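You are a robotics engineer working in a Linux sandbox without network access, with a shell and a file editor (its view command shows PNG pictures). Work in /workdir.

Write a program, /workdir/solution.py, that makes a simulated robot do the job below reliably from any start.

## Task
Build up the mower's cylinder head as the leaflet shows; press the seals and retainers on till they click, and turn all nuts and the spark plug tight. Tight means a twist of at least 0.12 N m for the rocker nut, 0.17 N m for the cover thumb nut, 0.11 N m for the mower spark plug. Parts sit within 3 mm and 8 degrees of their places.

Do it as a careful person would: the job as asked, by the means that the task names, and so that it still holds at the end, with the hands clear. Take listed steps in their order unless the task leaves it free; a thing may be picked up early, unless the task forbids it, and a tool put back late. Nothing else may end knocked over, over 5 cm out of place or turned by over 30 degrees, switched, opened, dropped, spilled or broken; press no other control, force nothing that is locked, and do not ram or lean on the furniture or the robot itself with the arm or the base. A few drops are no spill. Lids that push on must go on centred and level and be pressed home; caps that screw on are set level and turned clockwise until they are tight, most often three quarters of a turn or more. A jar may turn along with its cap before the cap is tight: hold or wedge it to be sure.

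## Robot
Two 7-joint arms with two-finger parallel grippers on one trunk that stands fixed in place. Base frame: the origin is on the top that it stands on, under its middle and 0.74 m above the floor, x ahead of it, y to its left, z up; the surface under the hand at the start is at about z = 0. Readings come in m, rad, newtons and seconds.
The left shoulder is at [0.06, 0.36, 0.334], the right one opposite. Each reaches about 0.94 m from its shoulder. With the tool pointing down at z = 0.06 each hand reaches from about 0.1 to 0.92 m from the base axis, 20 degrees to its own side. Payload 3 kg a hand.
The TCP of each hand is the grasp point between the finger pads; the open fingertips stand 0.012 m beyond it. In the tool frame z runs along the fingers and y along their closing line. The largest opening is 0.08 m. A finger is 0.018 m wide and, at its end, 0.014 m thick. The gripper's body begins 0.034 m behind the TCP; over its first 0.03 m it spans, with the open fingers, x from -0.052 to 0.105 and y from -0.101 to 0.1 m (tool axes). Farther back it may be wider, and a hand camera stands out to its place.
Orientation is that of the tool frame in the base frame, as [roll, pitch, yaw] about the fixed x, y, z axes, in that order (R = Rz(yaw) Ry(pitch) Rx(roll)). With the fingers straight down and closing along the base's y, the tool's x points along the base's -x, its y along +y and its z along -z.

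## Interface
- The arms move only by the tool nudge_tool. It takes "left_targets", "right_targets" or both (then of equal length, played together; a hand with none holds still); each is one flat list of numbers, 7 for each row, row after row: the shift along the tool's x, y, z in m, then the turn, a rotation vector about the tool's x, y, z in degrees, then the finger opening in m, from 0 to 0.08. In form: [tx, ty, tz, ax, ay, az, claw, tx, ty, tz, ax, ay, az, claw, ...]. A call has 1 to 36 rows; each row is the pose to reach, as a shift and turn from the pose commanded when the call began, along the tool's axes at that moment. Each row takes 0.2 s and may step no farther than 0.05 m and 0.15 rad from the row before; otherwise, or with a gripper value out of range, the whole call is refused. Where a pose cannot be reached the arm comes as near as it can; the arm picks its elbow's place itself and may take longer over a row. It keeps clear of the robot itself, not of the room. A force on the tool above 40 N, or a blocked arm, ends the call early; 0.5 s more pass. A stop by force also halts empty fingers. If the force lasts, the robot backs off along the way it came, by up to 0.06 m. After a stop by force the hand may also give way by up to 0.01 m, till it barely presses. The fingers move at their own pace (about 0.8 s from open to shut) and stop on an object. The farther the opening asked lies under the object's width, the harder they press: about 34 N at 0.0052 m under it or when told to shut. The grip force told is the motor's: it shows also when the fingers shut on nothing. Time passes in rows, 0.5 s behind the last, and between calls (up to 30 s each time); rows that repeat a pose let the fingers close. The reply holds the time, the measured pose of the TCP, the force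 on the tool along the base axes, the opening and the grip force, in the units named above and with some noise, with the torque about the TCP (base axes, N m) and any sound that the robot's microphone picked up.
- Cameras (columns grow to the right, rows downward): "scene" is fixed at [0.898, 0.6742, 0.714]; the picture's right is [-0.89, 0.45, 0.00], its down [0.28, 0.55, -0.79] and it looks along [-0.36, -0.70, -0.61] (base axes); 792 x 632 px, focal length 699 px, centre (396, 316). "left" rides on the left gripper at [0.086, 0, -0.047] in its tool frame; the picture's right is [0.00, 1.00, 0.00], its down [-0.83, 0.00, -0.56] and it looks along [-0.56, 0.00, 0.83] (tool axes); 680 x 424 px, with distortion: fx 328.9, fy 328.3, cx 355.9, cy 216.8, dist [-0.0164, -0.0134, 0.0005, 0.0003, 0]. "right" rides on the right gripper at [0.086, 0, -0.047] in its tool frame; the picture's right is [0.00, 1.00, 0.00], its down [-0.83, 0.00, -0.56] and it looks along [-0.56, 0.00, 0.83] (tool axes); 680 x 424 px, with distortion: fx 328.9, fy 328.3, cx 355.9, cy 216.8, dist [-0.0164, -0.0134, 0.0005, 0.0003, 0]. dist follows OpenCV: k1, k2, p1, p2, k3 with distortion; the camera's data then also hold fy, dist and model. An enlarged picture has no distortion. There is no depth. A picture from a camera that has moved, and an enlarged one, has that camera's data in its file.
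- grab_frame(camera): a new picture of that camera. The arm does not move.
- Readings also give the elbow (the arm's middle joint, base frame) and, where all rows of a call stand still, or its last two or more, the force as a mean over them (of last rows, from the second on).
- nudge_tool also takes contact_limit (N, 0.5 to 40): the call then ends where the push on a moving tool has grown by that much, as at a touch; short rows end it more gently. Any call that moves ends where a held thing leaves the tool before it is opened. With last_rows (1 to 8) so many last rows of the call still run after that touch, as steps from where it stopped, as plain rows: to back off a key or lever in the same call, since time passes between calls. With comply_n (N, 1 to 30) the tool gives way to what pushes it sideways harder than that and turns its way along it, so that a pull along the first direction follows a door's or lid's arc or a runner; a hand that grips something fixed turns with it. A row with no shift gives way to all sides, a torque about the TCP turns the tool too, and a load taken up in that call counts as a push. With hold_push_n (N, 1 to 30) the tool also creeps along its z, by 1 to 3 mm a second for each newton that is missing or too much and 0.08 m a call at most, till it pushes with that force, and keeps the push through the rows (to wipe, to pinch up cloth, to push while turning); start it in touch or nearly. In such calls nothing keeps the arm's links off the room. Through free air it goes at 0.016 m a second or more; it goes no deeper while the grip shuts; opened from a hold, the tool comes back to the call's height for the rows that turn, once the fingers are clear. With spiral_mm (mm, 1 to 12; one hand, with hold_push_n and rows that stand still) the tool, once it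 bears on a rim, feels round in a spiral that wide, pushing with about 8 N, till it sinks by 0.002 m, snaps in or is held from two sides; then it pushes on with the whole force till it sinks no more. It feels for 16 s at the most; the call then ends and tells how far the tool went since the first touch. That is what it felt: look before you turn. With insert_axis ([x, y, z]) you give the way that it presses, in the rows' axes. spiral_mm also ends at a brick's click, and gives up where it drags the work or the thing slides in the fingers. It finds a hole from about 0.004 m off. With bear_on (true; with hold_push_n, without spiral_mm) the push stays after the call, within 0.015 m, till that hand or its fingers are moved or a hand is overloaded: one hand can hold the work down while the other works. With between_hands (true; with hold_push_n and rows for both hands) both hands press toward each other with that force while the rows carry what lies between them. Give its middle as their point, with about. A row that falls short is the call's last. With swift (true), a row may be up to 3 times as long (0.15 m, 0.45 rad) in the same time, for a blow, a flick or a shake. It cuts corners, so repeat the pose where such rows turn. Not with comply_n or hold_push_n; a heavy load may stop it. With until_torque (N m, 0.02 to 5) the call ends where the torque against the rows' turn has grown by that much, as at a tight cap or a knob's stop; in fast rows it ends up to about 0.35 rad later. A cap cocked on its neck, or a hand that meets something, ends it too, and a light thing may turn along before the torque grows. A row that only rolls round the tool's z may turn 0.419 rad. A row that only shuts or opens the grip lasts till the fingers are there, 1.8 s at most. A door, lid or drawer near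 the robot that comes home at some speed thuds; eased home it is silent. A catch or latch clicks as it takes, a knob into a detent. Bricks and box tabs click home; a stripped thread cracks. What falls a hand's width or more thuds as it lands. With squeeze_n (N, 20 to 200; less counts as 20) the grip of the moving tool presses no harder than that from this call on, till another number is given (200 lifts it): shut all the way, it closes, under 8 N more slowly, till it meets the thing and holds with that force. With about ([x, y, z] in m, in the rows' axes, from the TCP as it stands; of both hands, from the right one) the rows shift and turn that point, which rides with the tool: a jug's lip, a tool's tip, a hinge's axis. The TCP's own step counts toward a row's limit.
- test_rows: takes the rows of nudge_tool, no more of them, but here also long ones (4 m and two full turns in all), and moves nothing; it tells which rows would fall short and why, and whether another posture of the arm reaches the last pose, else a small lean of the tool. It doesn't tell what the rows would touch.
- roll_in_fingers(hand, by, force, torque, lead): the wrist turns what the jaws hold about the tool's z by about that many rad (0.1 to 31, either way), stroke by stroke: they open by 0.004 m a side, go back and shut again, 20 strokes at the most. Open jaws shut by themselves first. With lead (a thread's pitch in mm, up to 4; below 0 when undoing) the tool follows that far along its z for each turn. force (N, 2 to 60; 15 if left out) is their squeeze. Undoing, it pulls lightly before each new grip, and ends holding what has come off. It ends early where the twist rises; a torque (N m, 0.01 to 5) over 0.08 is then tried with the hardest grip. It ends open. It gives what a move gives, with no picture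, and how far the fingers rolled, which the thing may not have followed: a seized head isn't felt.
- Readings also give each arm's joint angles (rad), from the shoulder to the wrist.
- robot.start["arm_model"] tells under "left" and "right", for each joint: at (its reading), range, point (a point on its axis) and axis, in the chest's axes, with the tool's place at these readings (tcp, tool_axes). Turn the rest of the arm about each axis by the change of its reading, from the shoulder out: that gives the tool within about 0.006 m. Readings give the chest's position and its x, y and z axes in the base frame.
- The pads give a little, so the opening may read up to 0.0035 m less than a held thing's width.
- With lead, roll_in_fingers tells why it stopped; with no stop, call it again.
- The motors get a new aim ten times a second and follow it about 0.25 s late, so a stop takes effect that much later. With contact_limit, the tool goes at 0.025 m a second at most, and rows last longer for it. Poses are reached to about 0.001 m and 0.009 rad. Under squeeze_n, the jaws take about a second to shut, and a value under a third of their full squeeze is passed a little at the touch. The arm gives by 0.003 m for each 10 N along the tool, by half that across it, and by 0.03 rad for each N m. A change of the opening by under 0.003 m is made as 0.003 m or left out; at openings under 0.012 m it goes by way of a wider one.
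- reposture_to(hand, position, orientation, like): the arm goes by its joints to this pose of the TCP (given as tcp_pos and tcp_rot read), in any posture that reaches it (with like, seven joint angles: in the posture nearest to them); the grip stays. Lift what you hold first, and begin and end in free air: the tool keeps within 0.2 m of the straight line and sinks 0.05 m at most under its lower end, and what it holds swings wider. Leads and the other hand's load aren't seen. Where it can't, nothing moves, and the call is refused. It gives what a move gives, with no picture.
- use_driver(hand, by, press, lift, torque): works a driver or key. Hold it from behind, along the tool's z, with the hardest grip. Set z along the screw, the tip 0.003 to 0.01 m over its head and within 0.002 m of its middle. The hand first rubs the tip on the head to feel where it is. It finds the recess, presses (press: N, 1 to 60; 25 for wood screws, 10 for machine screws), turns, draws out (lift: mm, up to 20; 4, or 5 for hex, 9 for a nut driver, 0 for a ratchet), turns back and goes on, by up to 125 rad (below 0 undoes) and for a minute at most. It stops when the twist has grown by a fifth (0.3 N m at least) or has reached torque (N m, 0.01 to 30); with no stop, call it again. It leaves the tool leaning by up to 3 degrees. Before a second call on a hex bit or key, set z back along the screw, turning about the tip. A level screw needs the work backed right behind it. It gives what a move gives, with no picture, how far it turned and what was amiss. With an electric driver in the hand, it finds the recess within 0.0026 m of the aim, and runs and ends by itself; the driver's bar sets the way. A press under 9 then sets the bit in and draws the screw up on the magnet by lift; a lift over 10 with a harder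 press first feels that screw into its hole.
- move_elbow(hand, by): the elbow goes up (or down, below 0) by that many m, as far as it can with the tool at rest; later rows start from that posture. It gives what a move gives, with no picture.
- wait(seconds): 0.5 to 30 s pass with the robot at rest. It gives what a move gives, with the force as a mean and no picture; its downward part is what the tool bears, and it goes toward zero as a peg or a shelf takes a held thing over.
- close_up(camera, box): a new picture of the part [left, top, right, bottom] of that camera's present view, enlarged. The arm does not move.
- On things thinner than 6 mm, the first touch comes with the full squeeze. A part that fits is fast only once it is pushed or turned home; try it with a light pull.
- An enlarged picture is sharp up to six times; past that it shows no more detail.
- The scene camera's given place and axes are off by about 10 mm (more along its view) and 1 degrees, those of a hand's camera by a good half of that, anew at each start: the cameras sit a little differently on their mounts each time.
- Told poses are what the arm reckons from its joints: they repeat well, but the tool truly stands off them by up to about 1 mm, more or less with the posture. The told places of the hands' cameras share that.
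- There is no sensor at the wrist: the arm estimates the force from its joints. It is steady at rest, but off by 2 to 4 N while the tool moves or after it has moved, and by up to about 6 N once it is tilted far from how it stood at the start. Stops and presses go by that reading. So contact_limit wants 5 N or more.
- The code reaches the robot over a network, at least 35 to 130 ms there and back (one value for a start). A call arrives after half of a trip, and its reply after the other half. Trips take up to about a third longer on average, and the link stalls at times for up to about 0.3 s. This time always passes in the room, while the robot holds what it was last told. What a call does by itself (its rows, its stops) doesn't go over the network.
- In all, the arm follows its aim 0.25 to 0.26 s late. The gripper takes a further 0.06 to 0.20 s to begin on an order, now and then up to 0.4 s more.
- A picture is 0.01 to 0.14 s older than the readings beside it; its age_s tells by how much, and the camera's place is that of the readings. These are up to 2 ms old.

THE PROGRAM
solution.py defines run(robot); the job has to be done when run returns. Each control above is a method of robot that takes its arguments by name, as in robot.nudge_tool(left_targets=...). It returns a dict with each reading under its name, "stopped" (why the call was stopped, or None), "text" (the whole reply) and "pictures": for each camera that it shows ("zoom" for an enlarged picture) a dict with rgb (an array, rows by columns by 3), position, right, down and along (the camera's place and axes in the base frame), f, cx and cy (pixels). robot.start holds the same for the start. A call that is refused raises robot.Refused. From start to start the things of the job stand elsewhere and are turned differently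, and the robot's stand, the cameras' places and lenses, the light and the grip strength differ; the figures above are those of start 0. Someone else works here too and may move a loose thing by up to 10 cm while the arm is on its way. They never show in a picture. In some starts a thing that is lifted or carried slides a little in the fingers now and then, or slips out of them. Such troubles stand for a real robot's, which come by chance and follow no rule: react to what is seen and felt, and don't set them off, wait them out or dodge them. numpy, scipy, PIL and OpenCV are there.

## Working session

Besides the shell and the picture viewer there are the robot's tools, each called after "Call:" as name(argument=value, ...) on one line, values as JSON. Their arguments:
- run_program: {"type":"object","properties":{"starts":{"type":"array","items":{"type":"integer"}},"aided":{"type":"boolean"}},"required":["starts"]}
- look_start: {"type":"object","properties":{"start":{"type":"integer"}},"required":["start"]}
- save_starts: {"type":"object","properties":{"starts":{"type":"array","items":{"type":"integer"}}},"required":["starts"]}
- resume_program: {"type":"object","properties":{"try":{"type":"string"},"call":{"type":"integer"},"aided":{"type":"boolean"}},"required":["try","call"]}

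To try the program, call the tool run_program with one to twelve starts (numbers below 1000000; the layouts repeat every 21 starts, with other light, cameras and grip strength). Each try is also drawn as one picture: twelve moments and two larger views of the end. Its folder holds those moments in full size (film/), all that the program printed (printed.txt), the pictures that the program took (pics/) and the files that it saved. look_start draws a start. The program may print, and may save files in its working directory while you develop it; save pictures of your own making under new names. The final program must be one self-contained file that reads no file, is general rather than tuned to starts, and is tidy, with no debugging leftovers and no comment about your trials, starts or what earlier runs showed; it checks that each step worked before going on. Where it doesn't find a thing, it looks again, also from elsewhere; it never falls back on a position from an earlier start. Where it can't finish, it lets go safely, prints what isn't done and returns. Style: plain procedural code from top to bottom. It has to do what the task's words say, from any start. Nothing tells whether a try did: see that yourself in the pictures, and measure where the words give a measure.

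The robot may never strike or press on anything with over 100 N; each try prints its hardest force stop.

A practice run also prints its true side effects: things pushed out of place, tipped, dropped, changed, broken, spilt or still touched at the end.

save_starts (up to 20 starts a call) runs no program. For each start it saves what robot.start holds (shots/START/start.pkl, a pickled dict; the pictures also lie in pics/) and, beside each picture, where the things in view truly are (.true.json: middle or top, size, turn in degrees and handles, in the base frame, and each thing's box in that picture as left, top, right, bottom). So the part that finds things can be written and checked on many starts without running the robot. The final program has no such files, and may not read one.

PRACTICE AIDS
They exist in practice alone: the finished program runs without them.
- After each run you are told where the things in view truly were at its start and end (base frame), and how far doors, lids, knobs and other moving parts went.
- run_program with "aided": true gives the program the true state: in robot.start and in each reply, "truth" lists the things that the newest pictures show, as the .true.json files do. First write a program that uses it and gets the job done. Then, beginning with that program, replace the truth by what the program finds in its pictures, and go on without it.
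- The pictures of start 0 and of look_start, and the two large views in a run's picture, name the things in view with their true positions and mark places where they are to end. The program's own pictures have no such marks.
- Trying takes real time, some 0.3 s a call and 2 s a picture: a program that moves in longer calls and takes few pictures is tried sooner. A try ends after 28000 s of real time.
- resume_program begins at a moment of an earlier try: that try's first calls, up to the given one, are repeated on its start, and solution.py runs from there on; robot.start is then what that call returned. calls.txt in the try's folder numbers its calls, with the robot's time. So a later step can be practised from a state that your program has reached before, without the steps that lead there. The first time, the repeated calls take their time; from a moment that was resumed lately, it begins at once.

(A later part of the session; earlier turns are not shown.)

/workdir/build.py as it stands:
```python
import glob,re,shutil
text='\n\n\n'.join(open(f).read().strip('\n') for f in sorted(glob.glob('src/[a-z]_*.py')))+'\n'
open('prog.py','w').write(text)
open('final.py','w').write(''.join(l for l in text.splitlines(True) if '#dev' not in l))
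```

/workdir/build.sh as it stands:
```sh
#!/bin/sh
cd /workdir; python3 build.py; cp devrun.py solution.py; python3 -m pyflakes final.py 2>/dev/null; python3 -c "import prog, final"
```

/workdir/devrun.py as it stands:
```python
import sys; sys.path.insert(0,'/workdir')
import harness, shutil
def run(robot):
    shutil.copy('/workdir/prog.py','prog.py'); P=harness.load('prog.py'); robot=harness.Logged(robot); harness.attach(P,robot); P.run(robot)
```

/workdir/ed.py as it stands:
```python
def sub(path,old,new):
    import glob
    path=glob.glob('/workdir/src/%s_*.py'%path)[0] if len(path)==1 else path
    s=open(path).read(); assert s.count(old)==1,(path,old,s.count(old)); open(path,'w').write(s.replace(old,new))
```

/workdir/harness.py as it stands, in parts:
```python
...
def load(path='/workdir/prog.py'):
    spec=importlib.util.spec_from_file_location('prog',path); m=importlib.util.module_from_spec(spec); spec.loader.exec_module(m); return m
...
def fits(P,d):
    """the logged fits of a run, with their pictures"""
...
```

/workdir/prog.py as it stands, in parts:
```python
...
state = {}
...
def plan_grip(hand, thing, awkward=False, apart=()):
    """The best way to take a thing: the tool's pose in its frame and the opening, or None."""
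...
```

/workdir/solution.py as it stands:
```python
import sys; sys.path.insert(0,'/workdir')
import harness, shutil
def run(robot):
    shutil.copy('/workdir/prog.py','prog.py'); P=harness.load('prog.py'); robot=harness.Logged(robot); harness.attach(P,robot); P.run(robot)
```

```bash
cd /workdir; tail -8 mock.py; ls shots; cat m1.txt m2.txt | grep calls | cut -c1-200
```

```text
    t=time.process_time(); P.run(m); print(s,'calls',m.n,'clock',round(m.clock),'cpu',round(time.process_time()-t),[' '.join(harness.fmt(x) for x in e[1:3]) for e in ev],[(a,b,*np.ravel(c).astype(int).tolist()) for a,b,c in sorted(set(m.low)) if not(a=='hit' and abs(c[1]-HEADY[s])<95 and c[2]>100)][:8])
HEADY={}
for s in range(20):
    L=layout(None,s); HEADY[s]=140 if s==15 else 40 if s in (1,2,3,5,7) else -60
if __name__=='__main__':
    for s in sys.argv[2:]:
        try: go(int(s),'v' in sys.argv[1],'c' in sys.argv[1])
        except Exception: print(s,traceback.format_exc()[-200:])
0
1
10
11
12
13
14
15
16
17
18
19
2
3
4
5
6
7
8
9
1 calls 373 clock 916 cpu 28 ['cover right', 'cover [605.0 -385.0 0.0]'] []
2 calls 385 clock 947 cpu 48 ['spring left', 'spring [455.0 190.0 0.0]', 'rocker nut left', 'rocker nut [380.0 265.0 0.0]'] []
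3 calls 373 clock 932 cpu 30 ['cover right', 'cover [605.0 -385.0 0.0]'] []
5 calls 382 clock 931 cpu 92 ['seal left', 'seal [430.0 190.0 0.0]', 'cover right', 'cover [605.0 -385.0 0.0]'] [('stretch', 'pushrod', 221), ('stretch', 'pushrod', 222)]
10 calls 370 clock 917 cpu 26 ['cover right', 'cover [605.0 -385.0 0.0]'] []
12 calls 373 clock 930 cpu 28 ['cover right', 'cover [605.0 -460.0 0.0]'] [('stretch', 'pushrod', 221), ('stretch', 'pushrod', 222)]
13 calls 373 clock 926 cpu 64 ['seal left', 'seal [580.0 15.0 0.0]'] [('stretch', 'pushrod', 222)]
14 calls 385 clock 952 cpu 53 ['plate left', 'plate [605.0 15.0 0.0]', 'thumb nut right', 'thumb nut [555.0 -185.0 0.0]'] []
15 calls 370 clock 912 cpu 28 ['cover right', 'cover [605.0 -285.0 0.0]'] [('stretch', 'pushrod', 221), ('stretch', 'pushrod', 222)]
19 calls 370 clock 921 cpu 61 ['spring left', 'spring [530.0 90.0 0.0]'] []
1 calls 373 clock 916 cpu 2 ['cover right', 'cover [605.0 -385.0 0.0]'] []
2 calls 382 clock 945 cpu 15 ['spring left', 'spring [455.0 190.0 0.0]', 'rocker nut left', 'rocker nut [380.0 265.0 0.0]'] []
3 calls 373 clock 932 cpu 5 ['cover right', 'cover [605.0 -385.0 0.0]'] []
5 calls 382 clock 931 cpu 52 ['seal left', 'seal [430.0 190.0 0.0]', 'cover right', 'cover [605.0 -385.0 0.0]'] [('stretch', 'pushrod', 221), ('stretch', 'pushrod', 222)]
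10 calls 370 clock 917 cpu 2 ['cover right', 'cover [605.0 -385.0 0.0]'] []
12 calls 373 clock 930 cpu 3 ['cover right', 'cover [605.0 -460.0 0.0]'] [('stretch', 'pushrod', 221), ('stretch', 'pushrod', 222)]
13 calls 373 clock 926 cpu 28 ['seal left', 'seal [580.0 15.0 0.0]'] [('stretch', 'pushrod', 222)]
14 calls 385 clock 952 cpu 24 ['plate left', 'plate [605.0 15.0 0.0]', 'thumb nut right', 'thumb nut [555.0 -185.0 0.0]'] []
15 calls 370 clock 912 cpu 3 ['cover right', 'cover [605.0 -285.0 0.0]'] [('stretch', 'pushrod', 221), ('stretch', 'pushrod', 222)]
19 calls 370 clock 921 cpu 27 ['spring left', 'spring [530.0 90.0 0.0]'] []
```

```bash
cd /workdir; cat > t29.py <<'E'
import harness,numpy as np,glob
P=harness.load(); P.note=P.seen=lambda *a:0
for d in sorted(glob.glob('runs/02[89]_*')):
    F=[f for f in harness.fits(P,d) if f['tag']=='above' and f['kind']=='gasket']
    for f in F:
        P.state.update(head=f['head']); th=dict(kind='gasket',pose=f['frame']); out=[]
        for O in ([o for o in f['others'] if o['kind']!='board'],f['others']):
            P.obstacles=lambda *a:O; p=P.plan_grip('right',th); out.append(p and (p[0][:3,3].round().tolist(),p[1]))
        print(d[5:],f['shot']['call'],out[0]==out[1],out[1])
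E
OMP_NUM_THREADS=1 python3 t29.py
```

```text
028_start18 413 True None
028_start18 431 True ([54.0, -0.0, 12.0], 23.9)
028_start26 409 True None
028_start26 427 True ([54.0, -0.0, 12.0], 23.9)
028_start34 403 True ([54.0, -0.0, 12.0], 23.9)
028_start85 418 True None
028_start85 451 True None
028_start85 471 True ([54.0, -0.0, 12.0], 23.9)
029_start21 421 True ([55.0, -0.0, 12.0], 23.9)
029_start23 456 True ([-54.0, 0.0, 12.0], 23.9)
029_start24 388 True None
029_start24 405 True ([54.0, -0.0, 12.0], 23.9)
029_start31 404 True None
029_start31 422 True ([54.0, -0.0, 12.0], 23.9)
029_start33 407 True None
029_start33 424 True ([54.0, -0.0, 12.0], 23.9)
029_start35 409 True ([-54.0, 0.0, 12.0], 23.9)
029_start36 492 True None
029_start36 509 True ([54.0, -0.0, 12.0], 23.9)
029_start40 452 True ([54.0, -0.0, 12.0], 23.9)
```

```bash
cd /workdir; python3 - <<'E'
from ed import sub
sub('g',"'Setback with the %s: %s.'","'Setback in fitting the %s: %s.'")
E
./build.sh; cat solution.py | head -3
```

```text
import sys; sys.path.insert(0,'/workdir')
import harness, shutil
def run(robot):
```

Call:
run_program(starts=[25,27,28,29,30,32,37,38], aided=true)

```text
start 25: the program ran to its end; ended at 1240 s after 592 calls; force stops 0; side effects: none; picture: runs/030_start25/film.png
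truly, at the start (base frame, m): valve spring middle [0.463, 0.083, 0.015], turned 90.0 degrees; pushrod middle [0.354, 0.126, 0.055], turned 71.0 degrees; rocker arm middle [0.592, 0.222, 0.01], turned 57.0 degrees; valve spring middle [0.572, 0.064, 0.015], turned 102.0 degrees; pushrod middle [0.368, 0.166, 0.055], turned 71.0 degrees; rocker arm middle [0.54, 0.289, 0.01], turned 112.0 degrees; guide plate middle [0.64, 0.022, 0.01], turned 105.0 degrees; cork gasket middle [0.405, -0.333, 0.018], turned 57.0 degrees; rocker cover middle [0.623, -0.34, 0.049], turned 89.0 degrees; stem seal middle [0.639, 0.102, 0.006], turned 97.0 degrees; spring retainer middle [0.527, 0.094, 0.005], turned 79.0 degrees; rocker nut middle [0.489, 0.2, 0.008], turned 127.0 degrees; cover thumb nut middle [0.576, -0.161, 0.016], turned 111.0 degrees; stem seal middle [0.529, 0.198, 0.006], turned 96.0 degrees; spring retainer middle [0.461, 0.155, 0.005], turned 63.0 degrees; rocker nut middle [0.445, 0.266, 0.008], turned 61.0 degrees
truly, at the end (base frame, m): cork gasket middle [0.415, -0.059, 0.087], turned 90.0 degrees; rocker cover middle [0.416, -0.06, 0.137], turned 90.0 degrees; cover thumb nut middle [0.415, 0.02, 0.109], turned 83.0 degrees; cover thumb nut middle [0.415, -0.14, 0.109], turned 5.0 degrees; mower spark plug middle [0.509, -0.06, 0.084], turned 160.0 degrees; ribbed board middle [0.405, -0.333, 0.008], turned 57.0 degrees; drilled block middle [0.37, 0.175, 0.018], turned 71.0 degrees
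The cylinder head is built up.

start 27: the program ran to its end; ended at 1468 s after 749 calls; force stops 0; side effects: none; picture: runs/030_start27/film.png
truly, at the start (base frame, m): valve spring middle [0.641, 0.022, 0.015], turned 75.0 degrees; pushrod middle [0.336, 0.286, 0.055], turned 62.0 degrees; rocker arm middle [0.588, 0.244, 0.01], turned 86.0 degrees; valve spring middle [0.556, 0.039, 0.015], turned 101.0 degrees; pushrod middle [0.356, 0.323, 0.055], turned 62.0 degrees; rocker arm middle [0.568, 0.334, 0.01], turned 86.0 degrees; guide plate middle [0.594, -0.117, 0.01], turned 123.0 degrees; cork gasket middle [0.369, -0.382, 0.018], turned 58.0 degrees; rocker cover middle [0.595, -0.373, 0.049], turned 79.0 degrees; stem seal middle [0.665, 0.127, 0.006], turned 102.0 degrees; spring retainer middle [0.418, 0.125, 0.005], turned 73.0 degrees; rocker nut middle [0.545, 0.146, 0.008], turned 128.0 degrees; cover thumb nut middle [0.521, -0.216, 0.016], turned 116.0 degrees; stem seal middle [0.614, 0.115, 0.006], turned 67.0 degrees; spring retainer middle [0.436, 0.182, 0.005], turned 117.0 degrees; rocker nut middle [0.592, 0.172, 0.008], turned 80.0 degrees
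truly, at the end (base frame, m): cork gasket middle [0.415, -0.061, 0.087], turned 90.0 degrees; rocker cover middle [0.415, -0.059, 0.137], turned 90.0 degrees; cover thumb nut middle [0.415, -0.14, 0.109], turned 82.0 degrees; cover thumb nut middle [0.415, 0.02, 0.109], turned 78.0 degrees; mower spark plug middle [0.509, -0.06, 0.084], turned 130.0 degrees; ribbed board middle [0.369, -0.382, 0.008], turned 58.0 degrees; drilled block middle [0.359, 0.332, 0.018], turned 62.0 degrees
Setback in fitting the retainer: the retainer is not in the hand.
Setback in fitting the retainer: the retainer is not in the hand.
The cylinder head is built up.

start 28: the program ran to its end; ended at 1189 s after 590 calls; force stops 1, the hardest at 40 N; side effects: none; picture: runs/030_start28/film.png
truly, at the start (base frame, m): valve spring middle [0.449, 0.288, 0.015], turned 118.0 degrees; pushrod middle [0.321, 0.36, 0.055], turned 58.0 degrees; rocker arm middle [0.543, 0.344, 0.01], turned 88.0 degrees; valve spring middle [0.633, 0.149, 0.015], turned 75.0 degrees; pushrod middle [0.343, 0.396, 0.055], turned 58.0 degrees; rocker arm middle [0.549, 0.418, 0.01], turned 94.0 degrees; guide plate middle [0.597, 0.075, 0.01], turned 124.0 degrees; cork gasket middle [0.419, -0.314, 0.018], turned 95.0 degrees; rocker cover middle [0.577, -0.292, 0.049], turned 89.0 degrees; stem seal middle [0.51, 0.218, 0.006], turned 108.0 degrees; spring retainer middle [0.434, 0.219, 0.005], turned 60.0 degrees; rocker nut middle [0.387, 0.221, 0.008], turned 89.0 degrees; cover thumb nut middle [0.648, -0.041, 0.016], turned 94.0 degrees; stem seal middle [0.514, 0.176, 0.006], turned 127.0 degrees; spring retainer middle [0.558, 0.263, 0.005], turned 64.0 degrees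; rocker nut middle [0.481, 0.38, 0.008], turned 82.0 degrees
truly, at the end (base frame, m): cork gasket middle [0.415, 0.039, 0.087], turned -90.0 degrees; rocker cover middle [0.416, 0.041, 0.137], turned 90.0 degrees; cover thumb nut middle [0.415, 0.12, 0.109], turned 68.0 degrees; cover thumb nut middle [0.415, -0.04, 0.109], turned -26.0 degrees; mower spark plug middle [0.509, 0.04, 0.084], turned 111.0 degrees; drilled block middle [0.347, 0.404, 0.018], turned 58.0 degrees; ribbed board middle [0.419, -0.314, 0.008], turned 95.0 degrees
The cylinder head is built up.

start 29: the program ran to its end; ended at 1185 s after 597 calls; force stops 1, the hardest at 40 N; side effects: none; picture: runs/030_start29/film.png
truly, at the start (base frame, m): valve spring middle [0.666, 0.015, 0.015], turned 103.0 degrees; pushrod middle [0.42, 0.153, 0.055], turned 88.0 degrees; rocker arm middle [0.599, 0.21, 0.01], turned 79.0 degrees; valve spring middle [0.584, 0.116, 0.015], turned 110.0 degrees; pushrod middle [0.422, 0.195, 0.055], turned 88.0 degrees; rocker arm middle [0.535, 0.328, 0.01], turned 82.0 degrees; guide plate middle [0.592, 0.025, 0.01], turned 64.0 degrees; cork gasket middle [0.34, -0.324, 0.018], turned 111.0 degrees; rocker cover middle [0.583, -0.407, 0.049], turned 85.0 degrees; stem seal middle [0.658, 0.114, 0.006], turned 68.0 degrees; spring retainer middle [0.503, 0.116, 0.005], turned 73.0 degrees; rocker nut middle [0.538, 0.255, 0.008], turned 57.0 degrees; cover thumb nut middle [0.622, -0.263, 0.016], turned 84.0 degrees; stem seal middle [0.654, 0.065, 0.006], turned 63.0 degrees; spring retainer middle [0.498, 0.184, 0.005], turned 95.0 degrees; rocker nut middle [0.481, 0.25, 0.008], turned 56.0 degrees
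truly, at the end (base frame, m): cork gasket middle [0.416, -0.06, 0.087], turned 90.0 degrees; rocker cover middle [0.416, -0.06, 0.137], turned 90.0 degrees; cover thumb nut middle [0.415, -0.14, 0.109], turned 52.0 degrees; cover thumb nut middle [0.415, 0.02, 0.109], turned 88.0 degrees; mower spark plug middle [0.509, -0.06, 0.084], turned 170.0 degrees; ribbed board middle [0.34, -0.324, 0.008], turned 111.0 degrees; drilled block middle [0.421, 0.205, 0.018], turned 88.0 degrees
The cylinder head is built up.

start 30: the program ran to its end; ended at 1174 s after 586 calls; force stops 0; side effects: none; picture: runs/030_start30/film.png
truly, at the start (base frame, m): valve spring middle [0.569, 0.092, 0.015], turned 90.0 degrees; pushrod middle [0.416, 0.173, 0.055], turned 118.0 degrees; rocker arm middle [0.545, 0.233, 0.01], turned 72.0 degrees; valve spring middle [0.655, 0.052, 0.015], turned 67.0 degrees; pushrod middle [0.396, 0.21, 0.055], turned 118.0 degrees; rocker arm middle [0.638, 0.248, 0.01], turned 75.0 degrees; guide plate middle [0.567, -0.003, 0.01], turned 108.0 degrees; cork gasket middle [0.28, -0.284, 0.018], turned 108.0 degrees; rocker cover middle [0.581, -0.405, 0.049], turned 92.0 degrees; stem seal middle [0.528, 0.166, 0.006], turned 102.0 degrees; spring retainer middle [0.477, 0.063, 0.005], turned 96.0 degrees; rocker nut middle [0.565, 0.131, 0.008], turned 71.0 degrees; cover thumb nut middle [0.56, -0.142, 0.016], turned 50.0 degrees; stem seal middle [0.635, 0.115, 0.006], turned 77.0 degrees; spring retainer middle [0.376, 0.08, 0.005], turned 51.0 degrees; rocker nut middle [0.459, 0.325, 0.008], turned 71.0 degrees
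truly, at the end (base frame, m): cork gasket middle [0.416, -0.06, 0.087], turned 90.0 degrees; rocker cover middle [0.415, -0.059, 0.137], turned 90.0 degrees; cover thumb nut middle [0.415, 0.02, 0.109], turned 122.0 degrees; cover thumb nut middle [0.415, -0.14, 0.109], turned 60.0 degrees; mower spark plug middle [0.509, -0.06, 0.084], turned -160.0 degrees; drilled block middle [0.391, 0.218, 0.018], turned 118.0 degrees; ribbed board middle [0.28, -0.284, 0.008], turned 108.0 degrees
The cylinder head is built up.

start 32: the program ran to its end; ended at 3069 s after 1488 calls; force stops 0; side effects: head rocker1 on the floor; picture: runs/030_start32/film.png
truly, at the start (base frame, m): valve spring middle [0.548, 0.114, 0.015], turned 84.0 degrees; pushrod middle [0.368, 0.232, 0.055], turned 106.0 degrees; rocker arm middle [0.549, 0.239, 0.01], turned 101.0 degrees; valve spring middle [0.434, 0.229, 0.015], turned 106.0 degrees; pushrod middle [0.357, 0.272, 0.055], turned 106.0 degrees; rocker arm middle [0.477, 0.346, 0.01], turned 65.0 degrees; guide plate middle [0.608, -0.005, 0.01], turned 78.0 degrees; cork gasket middle [0.36, -0.378, 0.018], turned 116.0 degrees; rocker cover middle [0.583, -0.391, 0.049], turned 68.0 degrees; stem seal middle [0.539, 0.196, 0.006], turned 115.0 degrees; spring retainer middle [0.379, 0.141, 0.005], turned 108.0 degrees; rocker nut middle [0.581, 0.174, 0.008], turned 76.0 degrees; cover thumb nut middle [0.589, -0.159, 0.016], turned 74.0 degrees; stem seal middle [0.491, 0.162, 0.006], turned 121.0 degrees; spring retainer middle [0.493, 0.079, 0.005], turned 62.0 degrees; rocker nut middle [0.543, 0.286, 0.008], turned 76.0 degrees
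truly, at the end (base frame, m): valve spring middle [0.385, -0.086, 0.1], turned 154.0 degrees; pushrod middle [0.439, -0.086, 0.082], turned 170.0 degrees; rocker arm middle [0.413, -0.034, 0.133], turned 90.0 degrees; valve spring middle [0.385, -0.035, 0.1], turned -107.0 degrees; pushrod middle [0.439, -0.033, 0.082], turned 156.0 degrees; rocker arm middle [1.261, 0.119, -0.732], turned -8.0 degrees; guide plate middle [0.427, -0.06, 0.095], turned 90.0 degrees; cork gasket middle [0.36, -0.378, 0.018], turned 116.0 degrees; rocker cover middle [0.583, -0.391, 0.049], turned 68.0 degrees; spring retainer middle [0.385, -0.034, 0.118], turned -179.0 degrees; rocker nut middle [0.581, 0.174, 0.008], turned 76.0 degrees; cover thumb nut middle [0.589, -0.159, 0.016], turned 74.0 degrees; spring retainer middle [0.385, -0.086, 0.118], turned 144.0 degrees; rocker nut middle [0.543, 0.286, 0.008], turned 76.0 degrees; cover thumb nut middle [0.542, -0.157, 0.016], turned 54.0 degrees; mower spark plug middle [0.342, 0.323, 0.06], turned 106.0 degrees
Setback in fitting the seal: stopped in row 6 (left hand): the held thing left the tool.
Setback in fitting the pushrod: the pushrod is not in the hand.
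Setback in fitting the rocker: stopped in row 13 (left hand): the held thing left the tool.
Setback in fitting the rocker: no rocker is to be found.
Setback in fitting the rocker: no rocker is to be found.
Setback in fitting the rocker: no rocker is to be found.
Setback in fitting the rocker: no rocker is to be found.
Setback in fitting the rocker: no rocker is to be found.
Setback in fitting the rocker: no rocker is to be found.
Setback in fitting the rocker: no rocker is to be found.
Setback in fitting the rocker: no rocker is to be found.
Setback in fitting the rocker: no rocker is to be found.
Setback in fitting the rocker: no rocker is to be found.
Stopped: the rocker could not be fitted.
Not done: rocker, rocker nut, rocker nut, gasket, cover, thumb nut, thumb nut, plug.

start 37: the program ran to its end; ended at 1445 s after 714 calls; force stops 1, the hardest at 48 N; side effects: none; picture: runs/030_start37/film.png
truly, at the start (base frame, m): valve spring middle [0.567, 0.095, 0.015], turned 98.0 degrees; pushrod middle [0.397, 0.154, 0.055], turned 85.0 degrees; rocker arm middle [0.623, 0.222, 0.01], turned 68.0 degrees; valve spring middle [0.556, 0.151, 0.015], turned 93.0 degrees; pushrod middle [0.401, 0.196, 0.055], turned 85.0 degrees; rocker arm middle [0.482, 0.357, 0.01], turned 133.0 degrees; guide plate middle [0.651, -0.042, 0.01], turned 97.0 degrees; cork gasket middle [0.402, -0.275, 0.018], turned 110.0 degrees; rocker cover middle [0.605, -0.394, 0.049], turned 97.0 degrees; stem seal middle [0.635, 0.101, 0.006], turned 111.0 degrees; spring retainer middle [0.507, 0.082, 0.005], turned 108.0 degrees; rocker nut middle [0.522, 0.263, 0.008], turned 65.0 degrees; cover thumb nut middle [0.545, -0.149, 0.016], turned 58.0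 degrees; stem seal middle [0.51, 0.188, 0.006], turned 57.0 degrees; spring retainer middle [0.468, 0.15, 0.005], turned 108.0 degrees; rocker nut middle [0.335, 0.185, 0.008], turned 127.0 degrees
truly, at the end (base frame, m): cork gasket middle [0.415, -0.061, 0.087], turned 90.0 degrees; rocker cover middle [0.415, -0.059, 0.137], turned 90.0 degrees; cover thumb nut middle [0.415, 0.02, 0.109], turned 145.0 degrees; cover thumb nut middle [0.415, -0.14, 0.109], turned 49.0 degrees; mower spark plug middle [0.509, -0.06, 0.084], turned 170.0 degrees; ribbed board middle [0.402, -0.275, 0.008], turned 110.0 degrees; drilled block middle [0.401, 0.205, 0.018], turned 85.0 degrees
Setback in fitting the seal: stopped in row 10 (left hand): the held thing left the tool.
The cylinder head is built up.

start 38: the program ran to its end; ended at 1198 s after 594 calls; force stops 0; side effects: none; picture: runs/030_start38/film.png
truly, at the start (base frame, m): valve spring middle [0.665, 0.038, 0.015], turned 76.0 degrees; pushrod middle [0.414, 0.164, 0.055], turned 115.0 degrees; rocker arm middle [0.549, 0.229, 0.01], turned 56.0 degrees; valve spring middle [0.546, 0.116, 0.015], turned 80.0 degrees; pushrod middle [0.397, 0.202, 0.055], turned 115.0 degrees; rocker arm middle [0.588, 0.335, 0.01], turned 97.0 degrees; guide plate middle [0.562, -0.018, 0.01], turned 95.0 degrees; cork gasket middle [0.317, -0.377, 0.018], turned 111.0 degrees; rocker cover middle [0.569, -0.419, 0.049], turned 89.0 degrees; stem seal middle [0.534, 0.158, 0.006], turned 77.0 degrees; spring retainer middle [0.513, 0.072, 0.005], turned 82.0 degrees; rocker nut middle [0.476, 0.214, 0.008], turned 93.0 degrees; cover thumb nut middle [0.552, -0.128, 0.016], turned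 101.0 degrees; stem seal middle [0.655, 0.18, 0.006], turned 90.0 degrees; spring retainer middle [0.479, 0.143, 0.005], turned 87.0 degrees; rocker nut middle [0.572, 0.165, 0.008], turned 105.0 degrees
truly, at the end (base frame, m): cork gasket middle [0.415, -0.06, 0.087], turned 90.0 degrees; rocker cover middle [0.415, -0.059, 0.137], turned 90.0 degrees; cover thumb nut middle [0.415, -0.14, 0.109], turned 81.0 degrees; cover thumb nut middle [0.415, 0.02, 0.109], turned 60.0 degrees; mower spark plug middle [0.509, -0.06, 0.084], turned -175.0 degrees; ribbed board middle [0.317, -0.377, 0.008], turned 111.0 degrees; drilled block middle [0.392, 0.21, 0.018], turned 115.0 degrees
The cylinder head is built up.
```

```bash
cd /workdir; python3 brief.py 030_start32 0 520 | cut -c1-2500; python3 brief.py 030_start37 030_start27 | cut -c1-2000
```

```text
== runs/030_start32  hea0.95 cal0.95 cal0.96 lea0.95
49 76s seal: a1 b.98 w13.9 h.94 h.97 v-0.2 PT-0.68/22N S.90 ok
80 119s seal: a.99 b.95 w14.0 h.88 [!93 thud stopped in row 6 (left hand): the held thing left the tool; the commanded pose is now the me] [93 TROUBLE stopped in row 6 (left hand): the held thing left the tool [([385, -34, 97], 177.0, 0, [91, 103]), ([478, 126, 6], 121.0, 0, [0, 12])]] [94 truth [([385, -34, 97], 177.0, 0, [91, 103]), ([478, 126, 6], 121.0, 0, [0, 12])]] [104 examined seal 113.27 [478.8 125.7 6.7] 0.28] [110 examined seal 111.03 [478.7 125.7 6.7] 0.11] b.96 w14.0 h.93 h.94 v-1.0 PT-0.98/24N S.85 ok
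137 200s spring: a1 b.99 w23.0 h.92 h.89 v-0.7 S.97(0.5,-0.2,1.5) ok
156 233s spring: a1 b.78 w23.8 h.70 h.75 v-1.7 S.85 ok
173 257s retainer: a1 b.95 w23.8 h.96 h.93 v14.7 v0.9 PT0.12/18N S.87 ok
202 293s retainer: a1 b.99 w23.0 h.99 h.97 v1.2 PT0.32/22N S.91 ok
232 330s plate: a.90 b.88 w5.6 h.87 h.82 v-2.0 S.89 ok
250 354s pushrod: a.99 b.96(-2.1,-0.4,0.0) w5.6 [!261 None stopped in row 3 (left hand): the held thing left the tool; the commanded pose is now the me] [261 TROUBLE the pushrod is not in the hand [([368, 232, 55], 106.0, 2, [8, 102]), ([357, 272, 55], 96.0, 3, [8, 102])]] [262 truth [([368, 232, 55], 106.0, 2, [8, 102]), ([357, 272, 55], 96.0, 3, [8, 102])]] a.96 a.95 b1(-2.1,-0.4,0.1) w5.0 h.92 h.96 v0.2 S.96 ok
285 402s pushrod: a.98 b.99(-1.9,-0.0,0.0) w5.6 h.96(-0.1,-1.6,0.6) h.89 v-0.1 S.98 ok
303 427s rocker: a1 b.89 w20.9 h.87 [!316 None stopped in row 13 (left hand): the held thing left the tool; the commanded pose is now the m] [316 TROUBLE stopped in row 13 (left hand): the held thing left the tool [([549, 239, 10], 101.0, 0, [0, 19]), ([576, 0, 28], 34.0, 31, [2, 54])]] [317 truth [([549, 239, 10], 101.0, 0, [0, 19]), ([642, 16, 26], 25.0, 57, [-1, 54])]] [!318 thud, thud None] [327 examined rocker -342.07 [354.4 273.9 51.1] 6.34] [334 examined rocker -339.86 [380.6 250.3 51.9] 88.10] [341 elbow [-0.02 0.49 0.62] [-0.02 0.39 0.65]] [352 examined rocker -349.37 [380.7 252.7 51.8] 89.39] [359 examined rocker -357.40 [377.6 250.8 51.3] 6.69] [366 examined rocker -382.58 [470.0 -58.2 97.0] 97.06] [368 elbow [0.24 0.23 0.57] [0.24 0.28 0.59]] a1 [376 examined rocker 314.25 [548.7 238.6 10.7] 2.39] b.96 w21.1 h.87(0.1,0.1,-3.7) h.91 v1.1 S.95 ok
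393 591s rocker: [395 elbow [-0.02 0.45 0.64] [-0.01 0.37 0.65]] [410 examined rocker -289.23 [377.0 249.7 51.7] 8.15] [417 examined rocker -312.14 [357.8 270.8 50.5] 1.77] [424 examined rocker -381.41 [470.3 -54.4 97.0] 96.72] [429 examined rocker -9.73 [353.8 -311.0 11.4] 168.40] [445 examined rocker -149.79 [541.7 -154.3 10.7] 2.79] [452 examined rocker -305.50 [581.1 173.7 10.6] 6.02] [459 examined rocker -206.30 [567.0 -149.9 10.1] 172.71] [466 examined rocker -304.85 [543.3 290.6 10.5] 1.52] [479 elbow [0.30 -0.36 0.56] [0.27 -0.30 0.58]] [484 examined rocker -143.79 [540.9 -155.3 11.2] 2.32] [490 examined rocker -203.20 [567.4 -151.5 10.2] 0.62] [497 examined rocker -283.27 [541.6 290.9 10.3] 0.31] [503 examined rocker -302.56 [581.3 177.5 10.6] 1.80] [503 TROUBLE no rocker is to be found [([413, -34, 133], 90.0, 0, [124, 143]), ([1261, 119, -732], -8.0, 176, [-744, -720])]] [504 truth [([413, -34, 133], 90.0, 0, [124, 143]), ([1261, 119, -732], -8.0, 176, [-744, -720])]]
== runs/030_start37  hea0.96 cal0.96 cal0.95 lea0.95
49 72s seal: a.99 b.95 w13.9 h.98 [!60 None stopped in row 10 (left hand): the held thing left the tool; the commanded pose is now the m] [60 TROUBLE stopped in row 10 (left hand): the held thing left the tool [([635, 101, 6], 111.0, 0, [0, 12]), ([452, 59, 8], 131.0, 0, [2, 13])]] [61 truth [([635, 101, 6], 111.0, 0, [0, 12]), ([452, 59, 6], 131.0, 0, [0, 12])]] [71 examined seal 126.24 [451.8 59.3 6.4] 0.46] [77 examined seal 93.12 [451.8 59.2 6.5] 0.58] [77 make room seal left] [83 examined seal 141.04 [451.7 59.5 6.4] 0.05] b.97 w13.9 h.85 [91 put down seal [580.0 40.5 0.4] 0.00 -14.83 -109.96] [101 examined seal 108.71 [580.5 40.3 6.4] 0.27] b.98 w13.9 h.89 h.86 v-0.8 PT-0.98/18N S.87 ok
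125 251s seal: a.97 [134 examined seal 144.74 [634.3 101.7 6.4] 0.12] b.96 w13.5 h.90 h.85 v28.2 v28.0 @-1.1 PT-0.98/20N S.93 ok
162 302s spring: a1 b.74 w23.8 h.61 h.70(3.1,0.8,1.9)<-3.6,-2.0,0.0> v-0.4(1.5,0.0) S.80 ok
180 327s spring: a1 b.83 w23.8 h.68 h.71 v-1.9 S.66 ok
198 352s retainer: a1 b.98 w23.1 h.92 h.96 v1.1 PT-0.08/17N S.88 ok
227 392s retainer: a1 b1 w23.8 h.95 h.94 v0.8 PT-0.28/15N S.91 ok
255 426s plate: a.82 [264 examined plate 834.29 [650.3 -41.2 10.0] 0.46] b.91 w5.3 h.84 h.87 v-2.2 S.79 ok
281 459s pushrod: a.96 b1(-2.0,-0.2,0.0) w5.3 h.95 h.96 v0.7 S.97 ok
299 484s pushrod: a.98 b1(-1.9,-0.5,0.0) w5.0 h.92(1.0,-1.6,0.3) h.87 v5.1 v5.1 @4.6 v4.4 @3.7 v3.7 h.97(1.0,0.2,-3.4) v0.2 S.94 ok
330 542s rocker: a.99 b.97 w20.8 h.85 h.94 v0.3 S.94 ok
348 565s rocker: a1 b.96 w20.8 h.94 h.94 v16.3 v0.1 S.94 ok
366 587s rocker nut: a.82 [375 examined rocker nut 67.80 [521.5 263.6 7.9] 0.26] b.85 w16.8 h.83 h.76 v-0.3 pull0.00/-10N run:51/139 RT50/139 run:49/139 S.94 ok
415 713s rocker nut: a.77 [424 examined rocker nut 109.04 [335.2 185.1 7.9] 0.17] b.77 w17.2 h.79 h.72 v0.9 pull0.10/-10N [!469 None stopped in row 5 (left hand): the force on the tool passed its limit at 48 N (the readings a] run:26/140 RT3/140 run:91/139 S.86(-0.1,-0.1,1.5) ok
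489 867s gasket: [491 elbow [0.05 0.67 0.45] [-0.02 0.44 0.64]] a1 b.86 w10.9 h.86 h.95 S.83(0.4,-0.5,2.9) ok
508 894s cover: a.95 b.98 w25.4 h.93 h.84 v0.4 S.89 ok
526 920s thumb nut: a.54 [535 examined thumb nut 110.22 [624.2 -198.1 16.5] 0.29] b.77 w21.8 h.82(-0.4,-0.4,1.6) h.92 v0.3 pull0.00/-11N run:- RT- run:- S.69(0.3,-0.3,1.8) ok
584 1078s thumb nut: a.51 [594 examined thumb nut 88.26 [544.9 -148.7 16.4] 0.12] b.72 w21.8 h.77 h.81 v0.8 pull0.10/-12N run:146/93 RT146/93 run:145/93 S.75 ok
644 1243s plug: a.96 b.85 w11.9 h.84 h.84 v0.1 pull0.00/-12N run:- F20.5-22.4x9 - S.85<0.05,0.16,19.99> ok
== runs/030_start27  hea0.93 cal0.95 cal0.95 lea0.95
49 74s seal: a.98 b.96 w13.8 h.83 h.85 v29.1 v29.0 @-0.5 PT-0.89/22N S.84 ok
79 117s seal: a.97 b.97 w13.8 h.88 h.89 v29.0 v28.9 @-0.4 PT-0.89/26N S.84 ok
112 160s spring: a1 b.83 w23.4 h.73 h.67 v-0.5 S.89 ok
130 188s spring: a.98 b.86 w23.9 h.61 h.82(-0.8,-0.1,2.7)<4.6,0.5,0.0> v0.5 S.85 ok
149 215s retainer: a1 b.99 w23.7 [!159 None stopped in row 3 (left hand): the held thing left the tool; the commanded pose is now the me] [159 TROUBLE the retainer is not in the hand [([418, 125, 5], 73.0, 0, [0, 11]), ([439, 180, 5], 103.0, 0, [0, 11])]] [160 truth [([418, 125, 5], 73.0, 0, [0, 11]), ([439, 180, 5], 103.0, 0, [0, 11])]] [170 examined retainer 185.94 [439.0 178.8 5.9] 1.11] [176 examined retainer 143.98 [439.3 179.1 5.9] 1.29] b.98 w23.7 [!182 None stopped in row 3 (left hand): the held thing left the tool; the commanded pose is now the me] [182 TROUBLE the retainer is not in the hand [([418, 125, 5], 73.0, 0, [0, 11]), ([440, 180, 5], 108.0, 0, [0, 11])]] [183 truth [([418, 125, 5], 73.0, 0, [0, 11]), ([440, 180, 5], 108.0, 0, [0, 11])]] [193 examined retainer 189.12 [439.4 179.0 5.9] 1.26] [199 examined retainer 172.49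 [439.4 179.3 5.9] 0.99] b.99 w23.4 h.81<-2.5,-0.7,0.0> h.75 v0.6 PT0.11/19N S.90 ok
223 325s retainer: a1 [232 examined retainer 158.80 [417.7 123.9 5.9] 0.94] b.97 w23.1 h.82 h.74 v13.5 v13.4 @-0.1 PT-0.09/22N S.85 ok
260 375s plate: a.94 b.87 w5.5 h.79 h.86 v-2.1 S.88 ok
278 400s pushrod: a.98 b.99(-1.8,-0.4,-0.0) w5.2 h.99(0.7,-1.8,0.2) h.97 v-0.8 S.00 ok
297 431s pushrod: a.98 b1 w5.2 h.00 h.99 v-0.7 S.97 ok
314 455s rocker: a1 b.98 w20.8 h.91 h.86 v-0.0 S.96 ok
332 478s rocker: a1 b.89 w20.8 h.87 h.89 v0.2 S.96 ok
350 500s rocker nut: a.80 [359 examined rocker nut 83.38 [592.3 171.2 8.1] 0.76] b.86 w16.6 h.81 h.72(-0.7,0.1,-2.8)<5.0,2.8,-0.0> v0.3 pull0.00/-7N run:85/139 RT85/139 run:83/139 S.94 ok
398 626s rocker nut: a.83 [407 examined rocker nut 85.05 [545.0 145.1 8.1] 0.78] b.88 w17.4 h.76<3.4,1.3,-0.0> h.74 v0.1 pull0.00/-7N run:144/139 RT144/139 run:142/139 S.92 ok
456 762s gasket: [458 elbow [-0.01 0.53 0.60] [-0.02 0.42 0.65]] a1 b.78 w10.9 h.88 h.91 S.88(0.9,-0.6,2.7) ok
476 789s cover: a.95 b.98 w25.5 h.91 h.89 v-0.1 S.85 ok
493 815s thumb nut: a.44 [502 examined thumb nut 54.56 [519.4 -217.1 15.9] 0.55] b.82 w21.6 h.88 h.85 v0.3 pull0.00/-9N run:72/93 RF72/93 RT74/93 run:71/93 S.66 ok
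559 986s thumb nut: [559 make room thumb nut right] a.50 [568 examined thumb nut 74.88 [626.5 -189.4 15.9] 0.03] b.87 w21.8 h.91 [575 put down thumb nut [605.0 -185.6 -0.1] 0.00 0.95 59.74] [586 examined thumb nut 110.14 [605.8 -186.1 15.9] 0.11] [586 make room thumb nut right] [588 elbow [-0.02 0.44 0.64] [-0.02 0.43 0.64]] [594 examined thumb nut 55.23 [604.5 -186.4 15.9] 0.53] b.86 w21.6 h.93 [603 put down thumb nut [605.0 -185.6 -0.1] 0.00 1.84 60.02] [614 examined thumb nut 133.91 [605.3 -186.6 15.9] 0.25] [614 make room thumb nut right] [616 elbow [-0.02 0.45 0.64] [-0.01 0.39 0.65]] [622 examined thumb nut 26.94 [604.7 -187.1 15.9] 0.22] b.90 w21.6 h.95 [631 put down thumb nut [605.0 -185.6 -0.1] 0.00 1.32 60.19] [642 examined thumb nut 141.60 [605.4 -186.2 15.9] 0.10] b.76 w21.8 h.93 h.91 v-1.3 pull0.00/-9N run:78/93 RT78/93 run:78/93 S.76 ok
686 1271s plug: a.91 b.77 w12.2 h.88 h.70(0.8,-0.1,-2.0) v-1.0 pull0.00/-7N run:138/50 F20.3-22.4x6 130/50 S.88<0.02,0.05,39.89> ok
```

```bash
cd /workdir; python3 brief.py 030_start25 030_start28 030_start29 030_start30 030_start38 | cut -c1-420
```

```text
== runs/030_start25  hea0.95 cal0.95 cal0.95 lea0.95
49 76s seal: a1 b.96 w13.8 h.90 h.79 v29.6 v29.4 @-0.8(-1.3,-0.5) PT-1.32/25N S.86 ok
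80 122s seal: a.99 b.96 w13.9 h.87 h.83 v28.9 v28.9 @-0.4 PT-1.32/26N S.88 ok
110 165s spring: a1 b.74 w23.6 h.68 h.72(1.4,0.9,1.9) v0.1 S.82 ok
128 191s spring: a1 b.80 w23.0 h.75 h.73 v-1.1 S.82(0.3,-0.1,1.6) ok
148 219s retainer: a1 b.97 w23.6 h.83 h.87 v14.5 v-0.0 PT-0.42/17N S.89 ok
177 262s retainer: a1 b.97 w23.0 h.93 h.84 v0.7 PT-0.32/20N S.87 ok
204 296s plate: a.93 b.92 w5.3 h.85 h.84 v-1.6 S.81 ok
223 321s pushrod: a.97 b.99 w4.9 h.87(0.7,-2.4,-0.2) h.91 v-0.1 S.94 ok
241 347s pushrod: a.98 b.96 w4.9 h.97(0.5,-2.3,0.2) h.85 v0.8 S.98 ok
259 373s rocker: a1(1.7,0.9,-0.0) b.96 w20.7 h.92 h.89 v0.8 S.96 ok
277 398s rocker: a1 b.98 w20.7 h.90 h.85 v0.5 S.93 ok
296 423s rocker nut: a.80 b.78 w16.8 h.81 h.69 v0.3 pull0.10/-10N run:-138/139 RT-138/139 run:-139/139 S.89 ok
343 551s rocker nut: a.83 b.83 w16.5 h.65 h.76 v1.5 pull0.10/-10N run:-131/139 RT-131/139 run:-131/139 S.90 ok
385 671s gasket: [387 elbow [-0.02 0.44 0.64] [-0.02 0.43 0.64]] a1 b.88 w10.7 h.92 h.93 S.87(0.4,0.2,2.8) ok
404 697s cover: a.94 b.99 w25.3 h.94 h.87 v0.2 S.89 ok
424 726s thumb nut: a.51 b.89 w21.4 h.92 h.89 v-0.1 pull0.00/-13N run:- RT- run:- S.72 ok
474 876s thumb nut: a.63 b.82 w21.4 h.85 h.81 v0.8 pull0.00/-13N run:84/93 RT84/93 run:83/93 S.77 ok
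528 1035s plug: a.93 b.89 w11.9 h.88(0.9,-1.5,0.6) h.82(1.6,0.8,0.6) v0.5 pull0.00/-12N run:- F21.4-23.0x3 - S.89<-0.19,0.04,9.79> ok
== runs/030_start28  hea0.97 cal0.94 cal0.96 lea0.99
49 73s seal: a1 b.95 w14.0 h.93 h.91 v-1.1 PT-1.30/22N S.86 ok
77 112s seal: a1 b.96 w13.8 h.89 h.91 v-1.2 PT-1.30/25N S.92 ok
106 148s spring: a1 b.84 w23.2 h.76 h.74 v-0.3 S.76(-0.0,0.2,1.9) ok
125 173s spring: a1 b.80 w23.2 h.74 h.77 v-1.6 S.92 ok
142 197s retainer: a1 b.95 w24.3 h.94 h.93 v14.5 [!158 snap stopped in row 4 (left hand): the force on the tool changed by as much as was asked; the com] v1.0 S.89 ok
161 222s retainer: a1 b.95 w23.2 h.96 h.99 v10.7 v0.7 PT-0.60/18N S.88 ok
191 256s plate: [193 elbow [0.33 0.34 0.51] [0.32 0.31 0.53]] a.98 b.87 w5.4 h.84 h.82 v-1.9 S.89 ok
210 283s pushrod: a.98(1.6,1.3,0.1) b.99 w5.1 h.97 h.97 v-0.3 S.98 ok
229 311s pushrod: [231 elbow [0.09 0.49 0.63] [0.08 0.41 0.66]] a.99 b.97(-1.8,0.2,0.0) w5.1 h.92 h.89 v-0.3 S.97(-0.2,-0.3,2.0) ok
249 337s rocker: [251 elbow [0.26 0.27 0.57] [0.26 0.31 0.59]] a1 b.96 w20.8 h.92 h.98 v0.6 S.92 ok
269 361s rocker: [271 elbow [0.25 0.22 0.56] [0.25 0.31 0.60]] a1 b.96 w20.8 h.94 h.92 v0.4 S.92 ok
290 386s rocker nut: [292 elbow [0.19 0.45 0.62] [0.20 0.44 0.62]] a.83 b.80 w17.0 h.82 h.78 v0.4 pull0.10/-13N [!322 None stopped in row 4 (left hand): the force on the tool passed its limit at 40 N (the readings a] run:-168/139 RT-169/139 run:-169/139 S.85 ok
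336 508s rocker nut: a.74 b.84 w17.0 h.83 h.75 v0.2 pull0.00/-13N run:-163/139 RT-163/139 run:-165/139 S.85 ok
381 630s gasket: [383 elbow [0.01 0.28 0.65] [-0.00 0.30 0.65]] a.97 b.78 w10.8 h.87 h.97 S.85(0.4,-1.0,2.5) ok
403 661s cover: a.97 b.99 w25.4 h.95 h.92 v-0.6 S.92 ok
420 687s thumb nut: a.54 b.84 w21.9 h.88 h.77 v-0.6 pull0.10/-10N run:- RT- run:- S.70 ok
468 837s thumb nut: a.73 b.74 w21.9 h.87 h.83 v-0.1 pull0.10/-17N run:69/93 RT69/93 run:68/93 S.73 ok
518 988s plug: a.92 b.85 w11.9 h.91 h.86 v0.8 pull0.10/-11N run:- F20.3-22.4x9 - S.87<0.07,0.03,20.71> ok [590 elbow [0.02 0.24 0.64] [-0.00 0.31 0.65]]
== runs/030_start29  hea0.95 cal0.94 cal0.94 lea0.95
49 71s seal: a.90 b.98 w13.9 h.91 h.80 v28.2 v28.2 @-0.9 PT-1.31/21N S.89 ok
79 114s seal: a.90 b1 w13.9 h.94 h.82 v-1.5 PT-1.11/24N S.86 ok
107 150s spring: a1 b.80 w23.0 h.72 h.86 v-1.0 S.79(0.9,0.2,1.5) ok
125 175s spring: a.88 b.80 w23.6 h.72 h.72 v-2.3 S.80 ok
144 200s retainer: a1 b.97 w23.9 h.93 h.95 v14.2 v0.2 PT-0.31/16N S.89 ok
175 242s retainer: a1 b.99 w23.2 h.96 h.98 v14.2 v0.5 [!201 snap stopped in row 2 (left hand): the force on the tool passed its limit at 40 N (the readings a] PT-0.21/0N S.88 ok
204 276s plate: a.96 b.86 w5.6 h.86 h.86 v-2.2 S.80 ok
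222 299s pushrod: a.97(1.7,1.3,0.1) b1(-2.1,-0.1,0.0) w5.0 h.98 h.90 v0.0 S.00 ok
240 323s pushrod: a.97 b.99(-1.9,-0.6,0.0) w5.0 h.97 h.98 v-0.2 S.97 ok
259 348s rocker: a1 b.98 w20.9 h.87 h.90 v-0.3 S.90 ok
279 372s rocker: a1 b.99 w20.9 h.87 h.92 v15.5 v-0.0 S.97 ok
298 396s rocker nut: a.77 b.80 w17.1 h.82 h.81 v-0.0 pull0.00/-11N run:158/139 RT158/139 run:156/139 S.91 ok
340 511s rocker nut: a.81 b.80 w17.1 h.78 h.77 v-0.4 pull0.00/-10N run:146/139 RT146/139 run:146/139 S.90 ok
383 628s gasket: [385 elbow [-0.02 0.42 0.65] [-0.01 0.39 0.65]] a.99 b.91 w11.0 h.93 h.89 S.78 ok
403 655s cover: a.95 b.82 w25.6 h.91 h.87 v-0.4 S.76 ok
420 680s thumb nut: a.50 b.89 w21.8 h.85 h.76 v-0.3 pull0.00/-11N run:52/93 RF52/93 RT52/93 run:52/93 S.82(-0.1,-0.4,1.8) ok
476 836s thumb nut: a.51 b.81 w21.8 h.93 h.69 v0.1 pull0.10/-12N run:- RT- run:- S.71 ok
526 984s plug: a.94 b.90 w12.1 h.89 h.86 v-0.6 pull0.10/-8N run:- F20.3-22.1x9 - S.86<0.01,-0.03,19.48> ok
== runs/030_start30  hea0.95 cal0.94 cal0.93 lea0.95
49 70s seal: a.90 b.96 w13.9 h.94 h.85 v28.8 v22.1 @-0.6 PT-1.30/26N S.87 ok
81 118s seal: a.92 b.97 w13.9 h.86 h.85 v28.7 v28.3 @-1.3 PT-1.30/24N S.90 ok
113 158s spring: a1 b.74 w23.9 h.67 h.69 v-2.1 S.83(0.9,0.0,-1.5) ok
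130 181s spring: a.95 b.79 w23.6 h.71 h.68 v-2.4 S.90(0.8,0.1,-1.5) ok
149 205s retainer: a1 b.96 w23.2 h.82 h.81 v-0.1 PT-0.20/18N S.93 ok
177 238s retainer: a1 b.99 w23.6 h.83 h.82 v0.3 PT-0.10/20N S.93 ok
205 273s plate: a.91 b.89 w5.6 h.75 h.86 v-1.8 S.93 ok
223 298s pushrod: a.98 b.96(-3.0,-0.6,0.0) w5.6 h.98(1.5,-2.6,0.5) h.00 v-0.8 S.95 ok
243 327s pushrod: a.98(1.8,-0.1,0.1) b1(-2.5,-0.4,-0.0) w5.6 h.00(0.9,-3.0,0.4) h.00 v-1.5 S.93 ok
260 350s rocker: [262 elbow [0.32 0.40 0.53] [0.31 0.36 0.54]] a1 b.99 w21.1 h.94 h.93 v-0.3 S.91 ok
279 373s rocker: a1 b.99 w21.1 h.95 h.97 v-0.2 S.91 ok
297 394s rocker nut: a.78 b.73 w17.4 h.61 h.82<4.1,0.7,-0.0> v0.2 pull0.00/-11N run:-133/139 RT-133/139 run:-134/139 S.87 ok
343 515s rocker nut: a.77 b.78 w16.7 h.77<2.7,1.0,-0.0> h.79 v-0.2 pull0.00/-10N run:-159/139 RT-159/139 run:-160/139 S.86 ok
383 629s gasket: a1 b.95 w11.2 h.86 h.91 S.88 ok
401 654s cover: a.99 b.88 w25.7 h.96 h.87 v-0.6 S.80 ok
418 678s thumb nut: a.48 b.85 w22.0 h.90 h.90 v-0.5 pull0.00/-10N run:- RT- run:- S.78 ok
470 827s thumb nut: a.66 b.70 w21.7 h.91 h.90 v0.6 pull0.00/-10N run:122/93 RT122/93 run:122/93 S.80 ok
518 975s plug: a.92 b.84 w12.1 h.84 h.83 v-1.7 pull0.10/-8N run:- F20.1-21.7x4 - S.84<-0.10,-0.06,-10.16> ok
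== runs/030_start38  hea0.94 cal0.96 cal0.95 lea0.96
49 72s seal: a.99 b.94 w13.7 h.89 h.85 v28.3 v28.2 @-1.2 PT-0.86/25N S.88 ok
79 116s seal: a1 b1 w13.7 h.93 h.91 v28.7 v28.7 @-0.9 PT-0.66/24N S.87 ok
111 157s spring: a1 b.77 w23.0 h.73 h.71 v-1.8 S.85 ok
129 182s spring: a.96 b.83 w23.0 h.69 h.76 v-1.5 S.87 ok
149 208s retainer: a1 b.97 w23.8 h.84(0.1,-0.4,-2.7) h.95 v0.6 PT0.24/18N S.89 ok
178 243s retainer: a1 b.99 w23.4 h.94 h.90 v0.7 PT0.04/23N S.89 ok
207 279s plate: a.93 b.80 w5.5 h.79 h.74 v-1.8 S.88 ok
225 304s pushrod: a.95 b.97(-2.6,-0.7,-0.0) w5.5 h.94(1.7,-0.0,-0.4) h.97(2.2,-0.4,-8.3) v-0.7 S.86 ok
246 335s pushrod: a.97(1.7,0.6,0.0) b1(-2.3,-0.5,0.0) w5.5 h.95(0.0,-1.9,0.5) h.92 v0.1 S.94 ok
265 360s rocker: [267 elbow [0.29 0.44 0.55] [0.29 0.40 0.57]] a1 b.95 w20.7 h.95 h.92 v-0.1 S.93 ok
284 386s rocker: a1 b.99 w20.7 h.91 h.91 v-0.2 S.93 ok
304 410s rocker nut: a.83 b.76 w17.2 h.81 h.79 v-0.2 pull0.10/-9N run:-153/139 RT-153/139 run:-154/139 S.90 ok
350 531s rocker nut: a.83 b.77 w17.2 h.79 h.76 v-0.2 pull0.00/-8N run:-115/139 RT-115/139 run:-115/139 S.90 ok
391 647s gasket: a1 b.76 w10.5 h.87 h.90 S.95 ok
411 674s cover: a.95 b.99 w25.4 h.97(0.0,0.0,-3.3)<-0.0,0.0,3.5> h.95 v0.3 S.84 ok
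429 701s thumb nut: a.50 b.92 w21.5 h.86 h.79 v-0.1 pull0.00/-9N run:85/93 RT84/93 run:73/93 S.71 ok
478 848s thumb nut: a.72 b.87 w21.8 h.92 h.82 v-0.3 pull0.00/-8N run:- RT- run:- S.80 ok
529 999s plug: a.93 b.82 w12.1 h.85 h.80 v2.5 v-0.9 pull0.00/-9N run:- F20.7-22.2x7 - S.87<-0.07,0.08,35.12> ok
```

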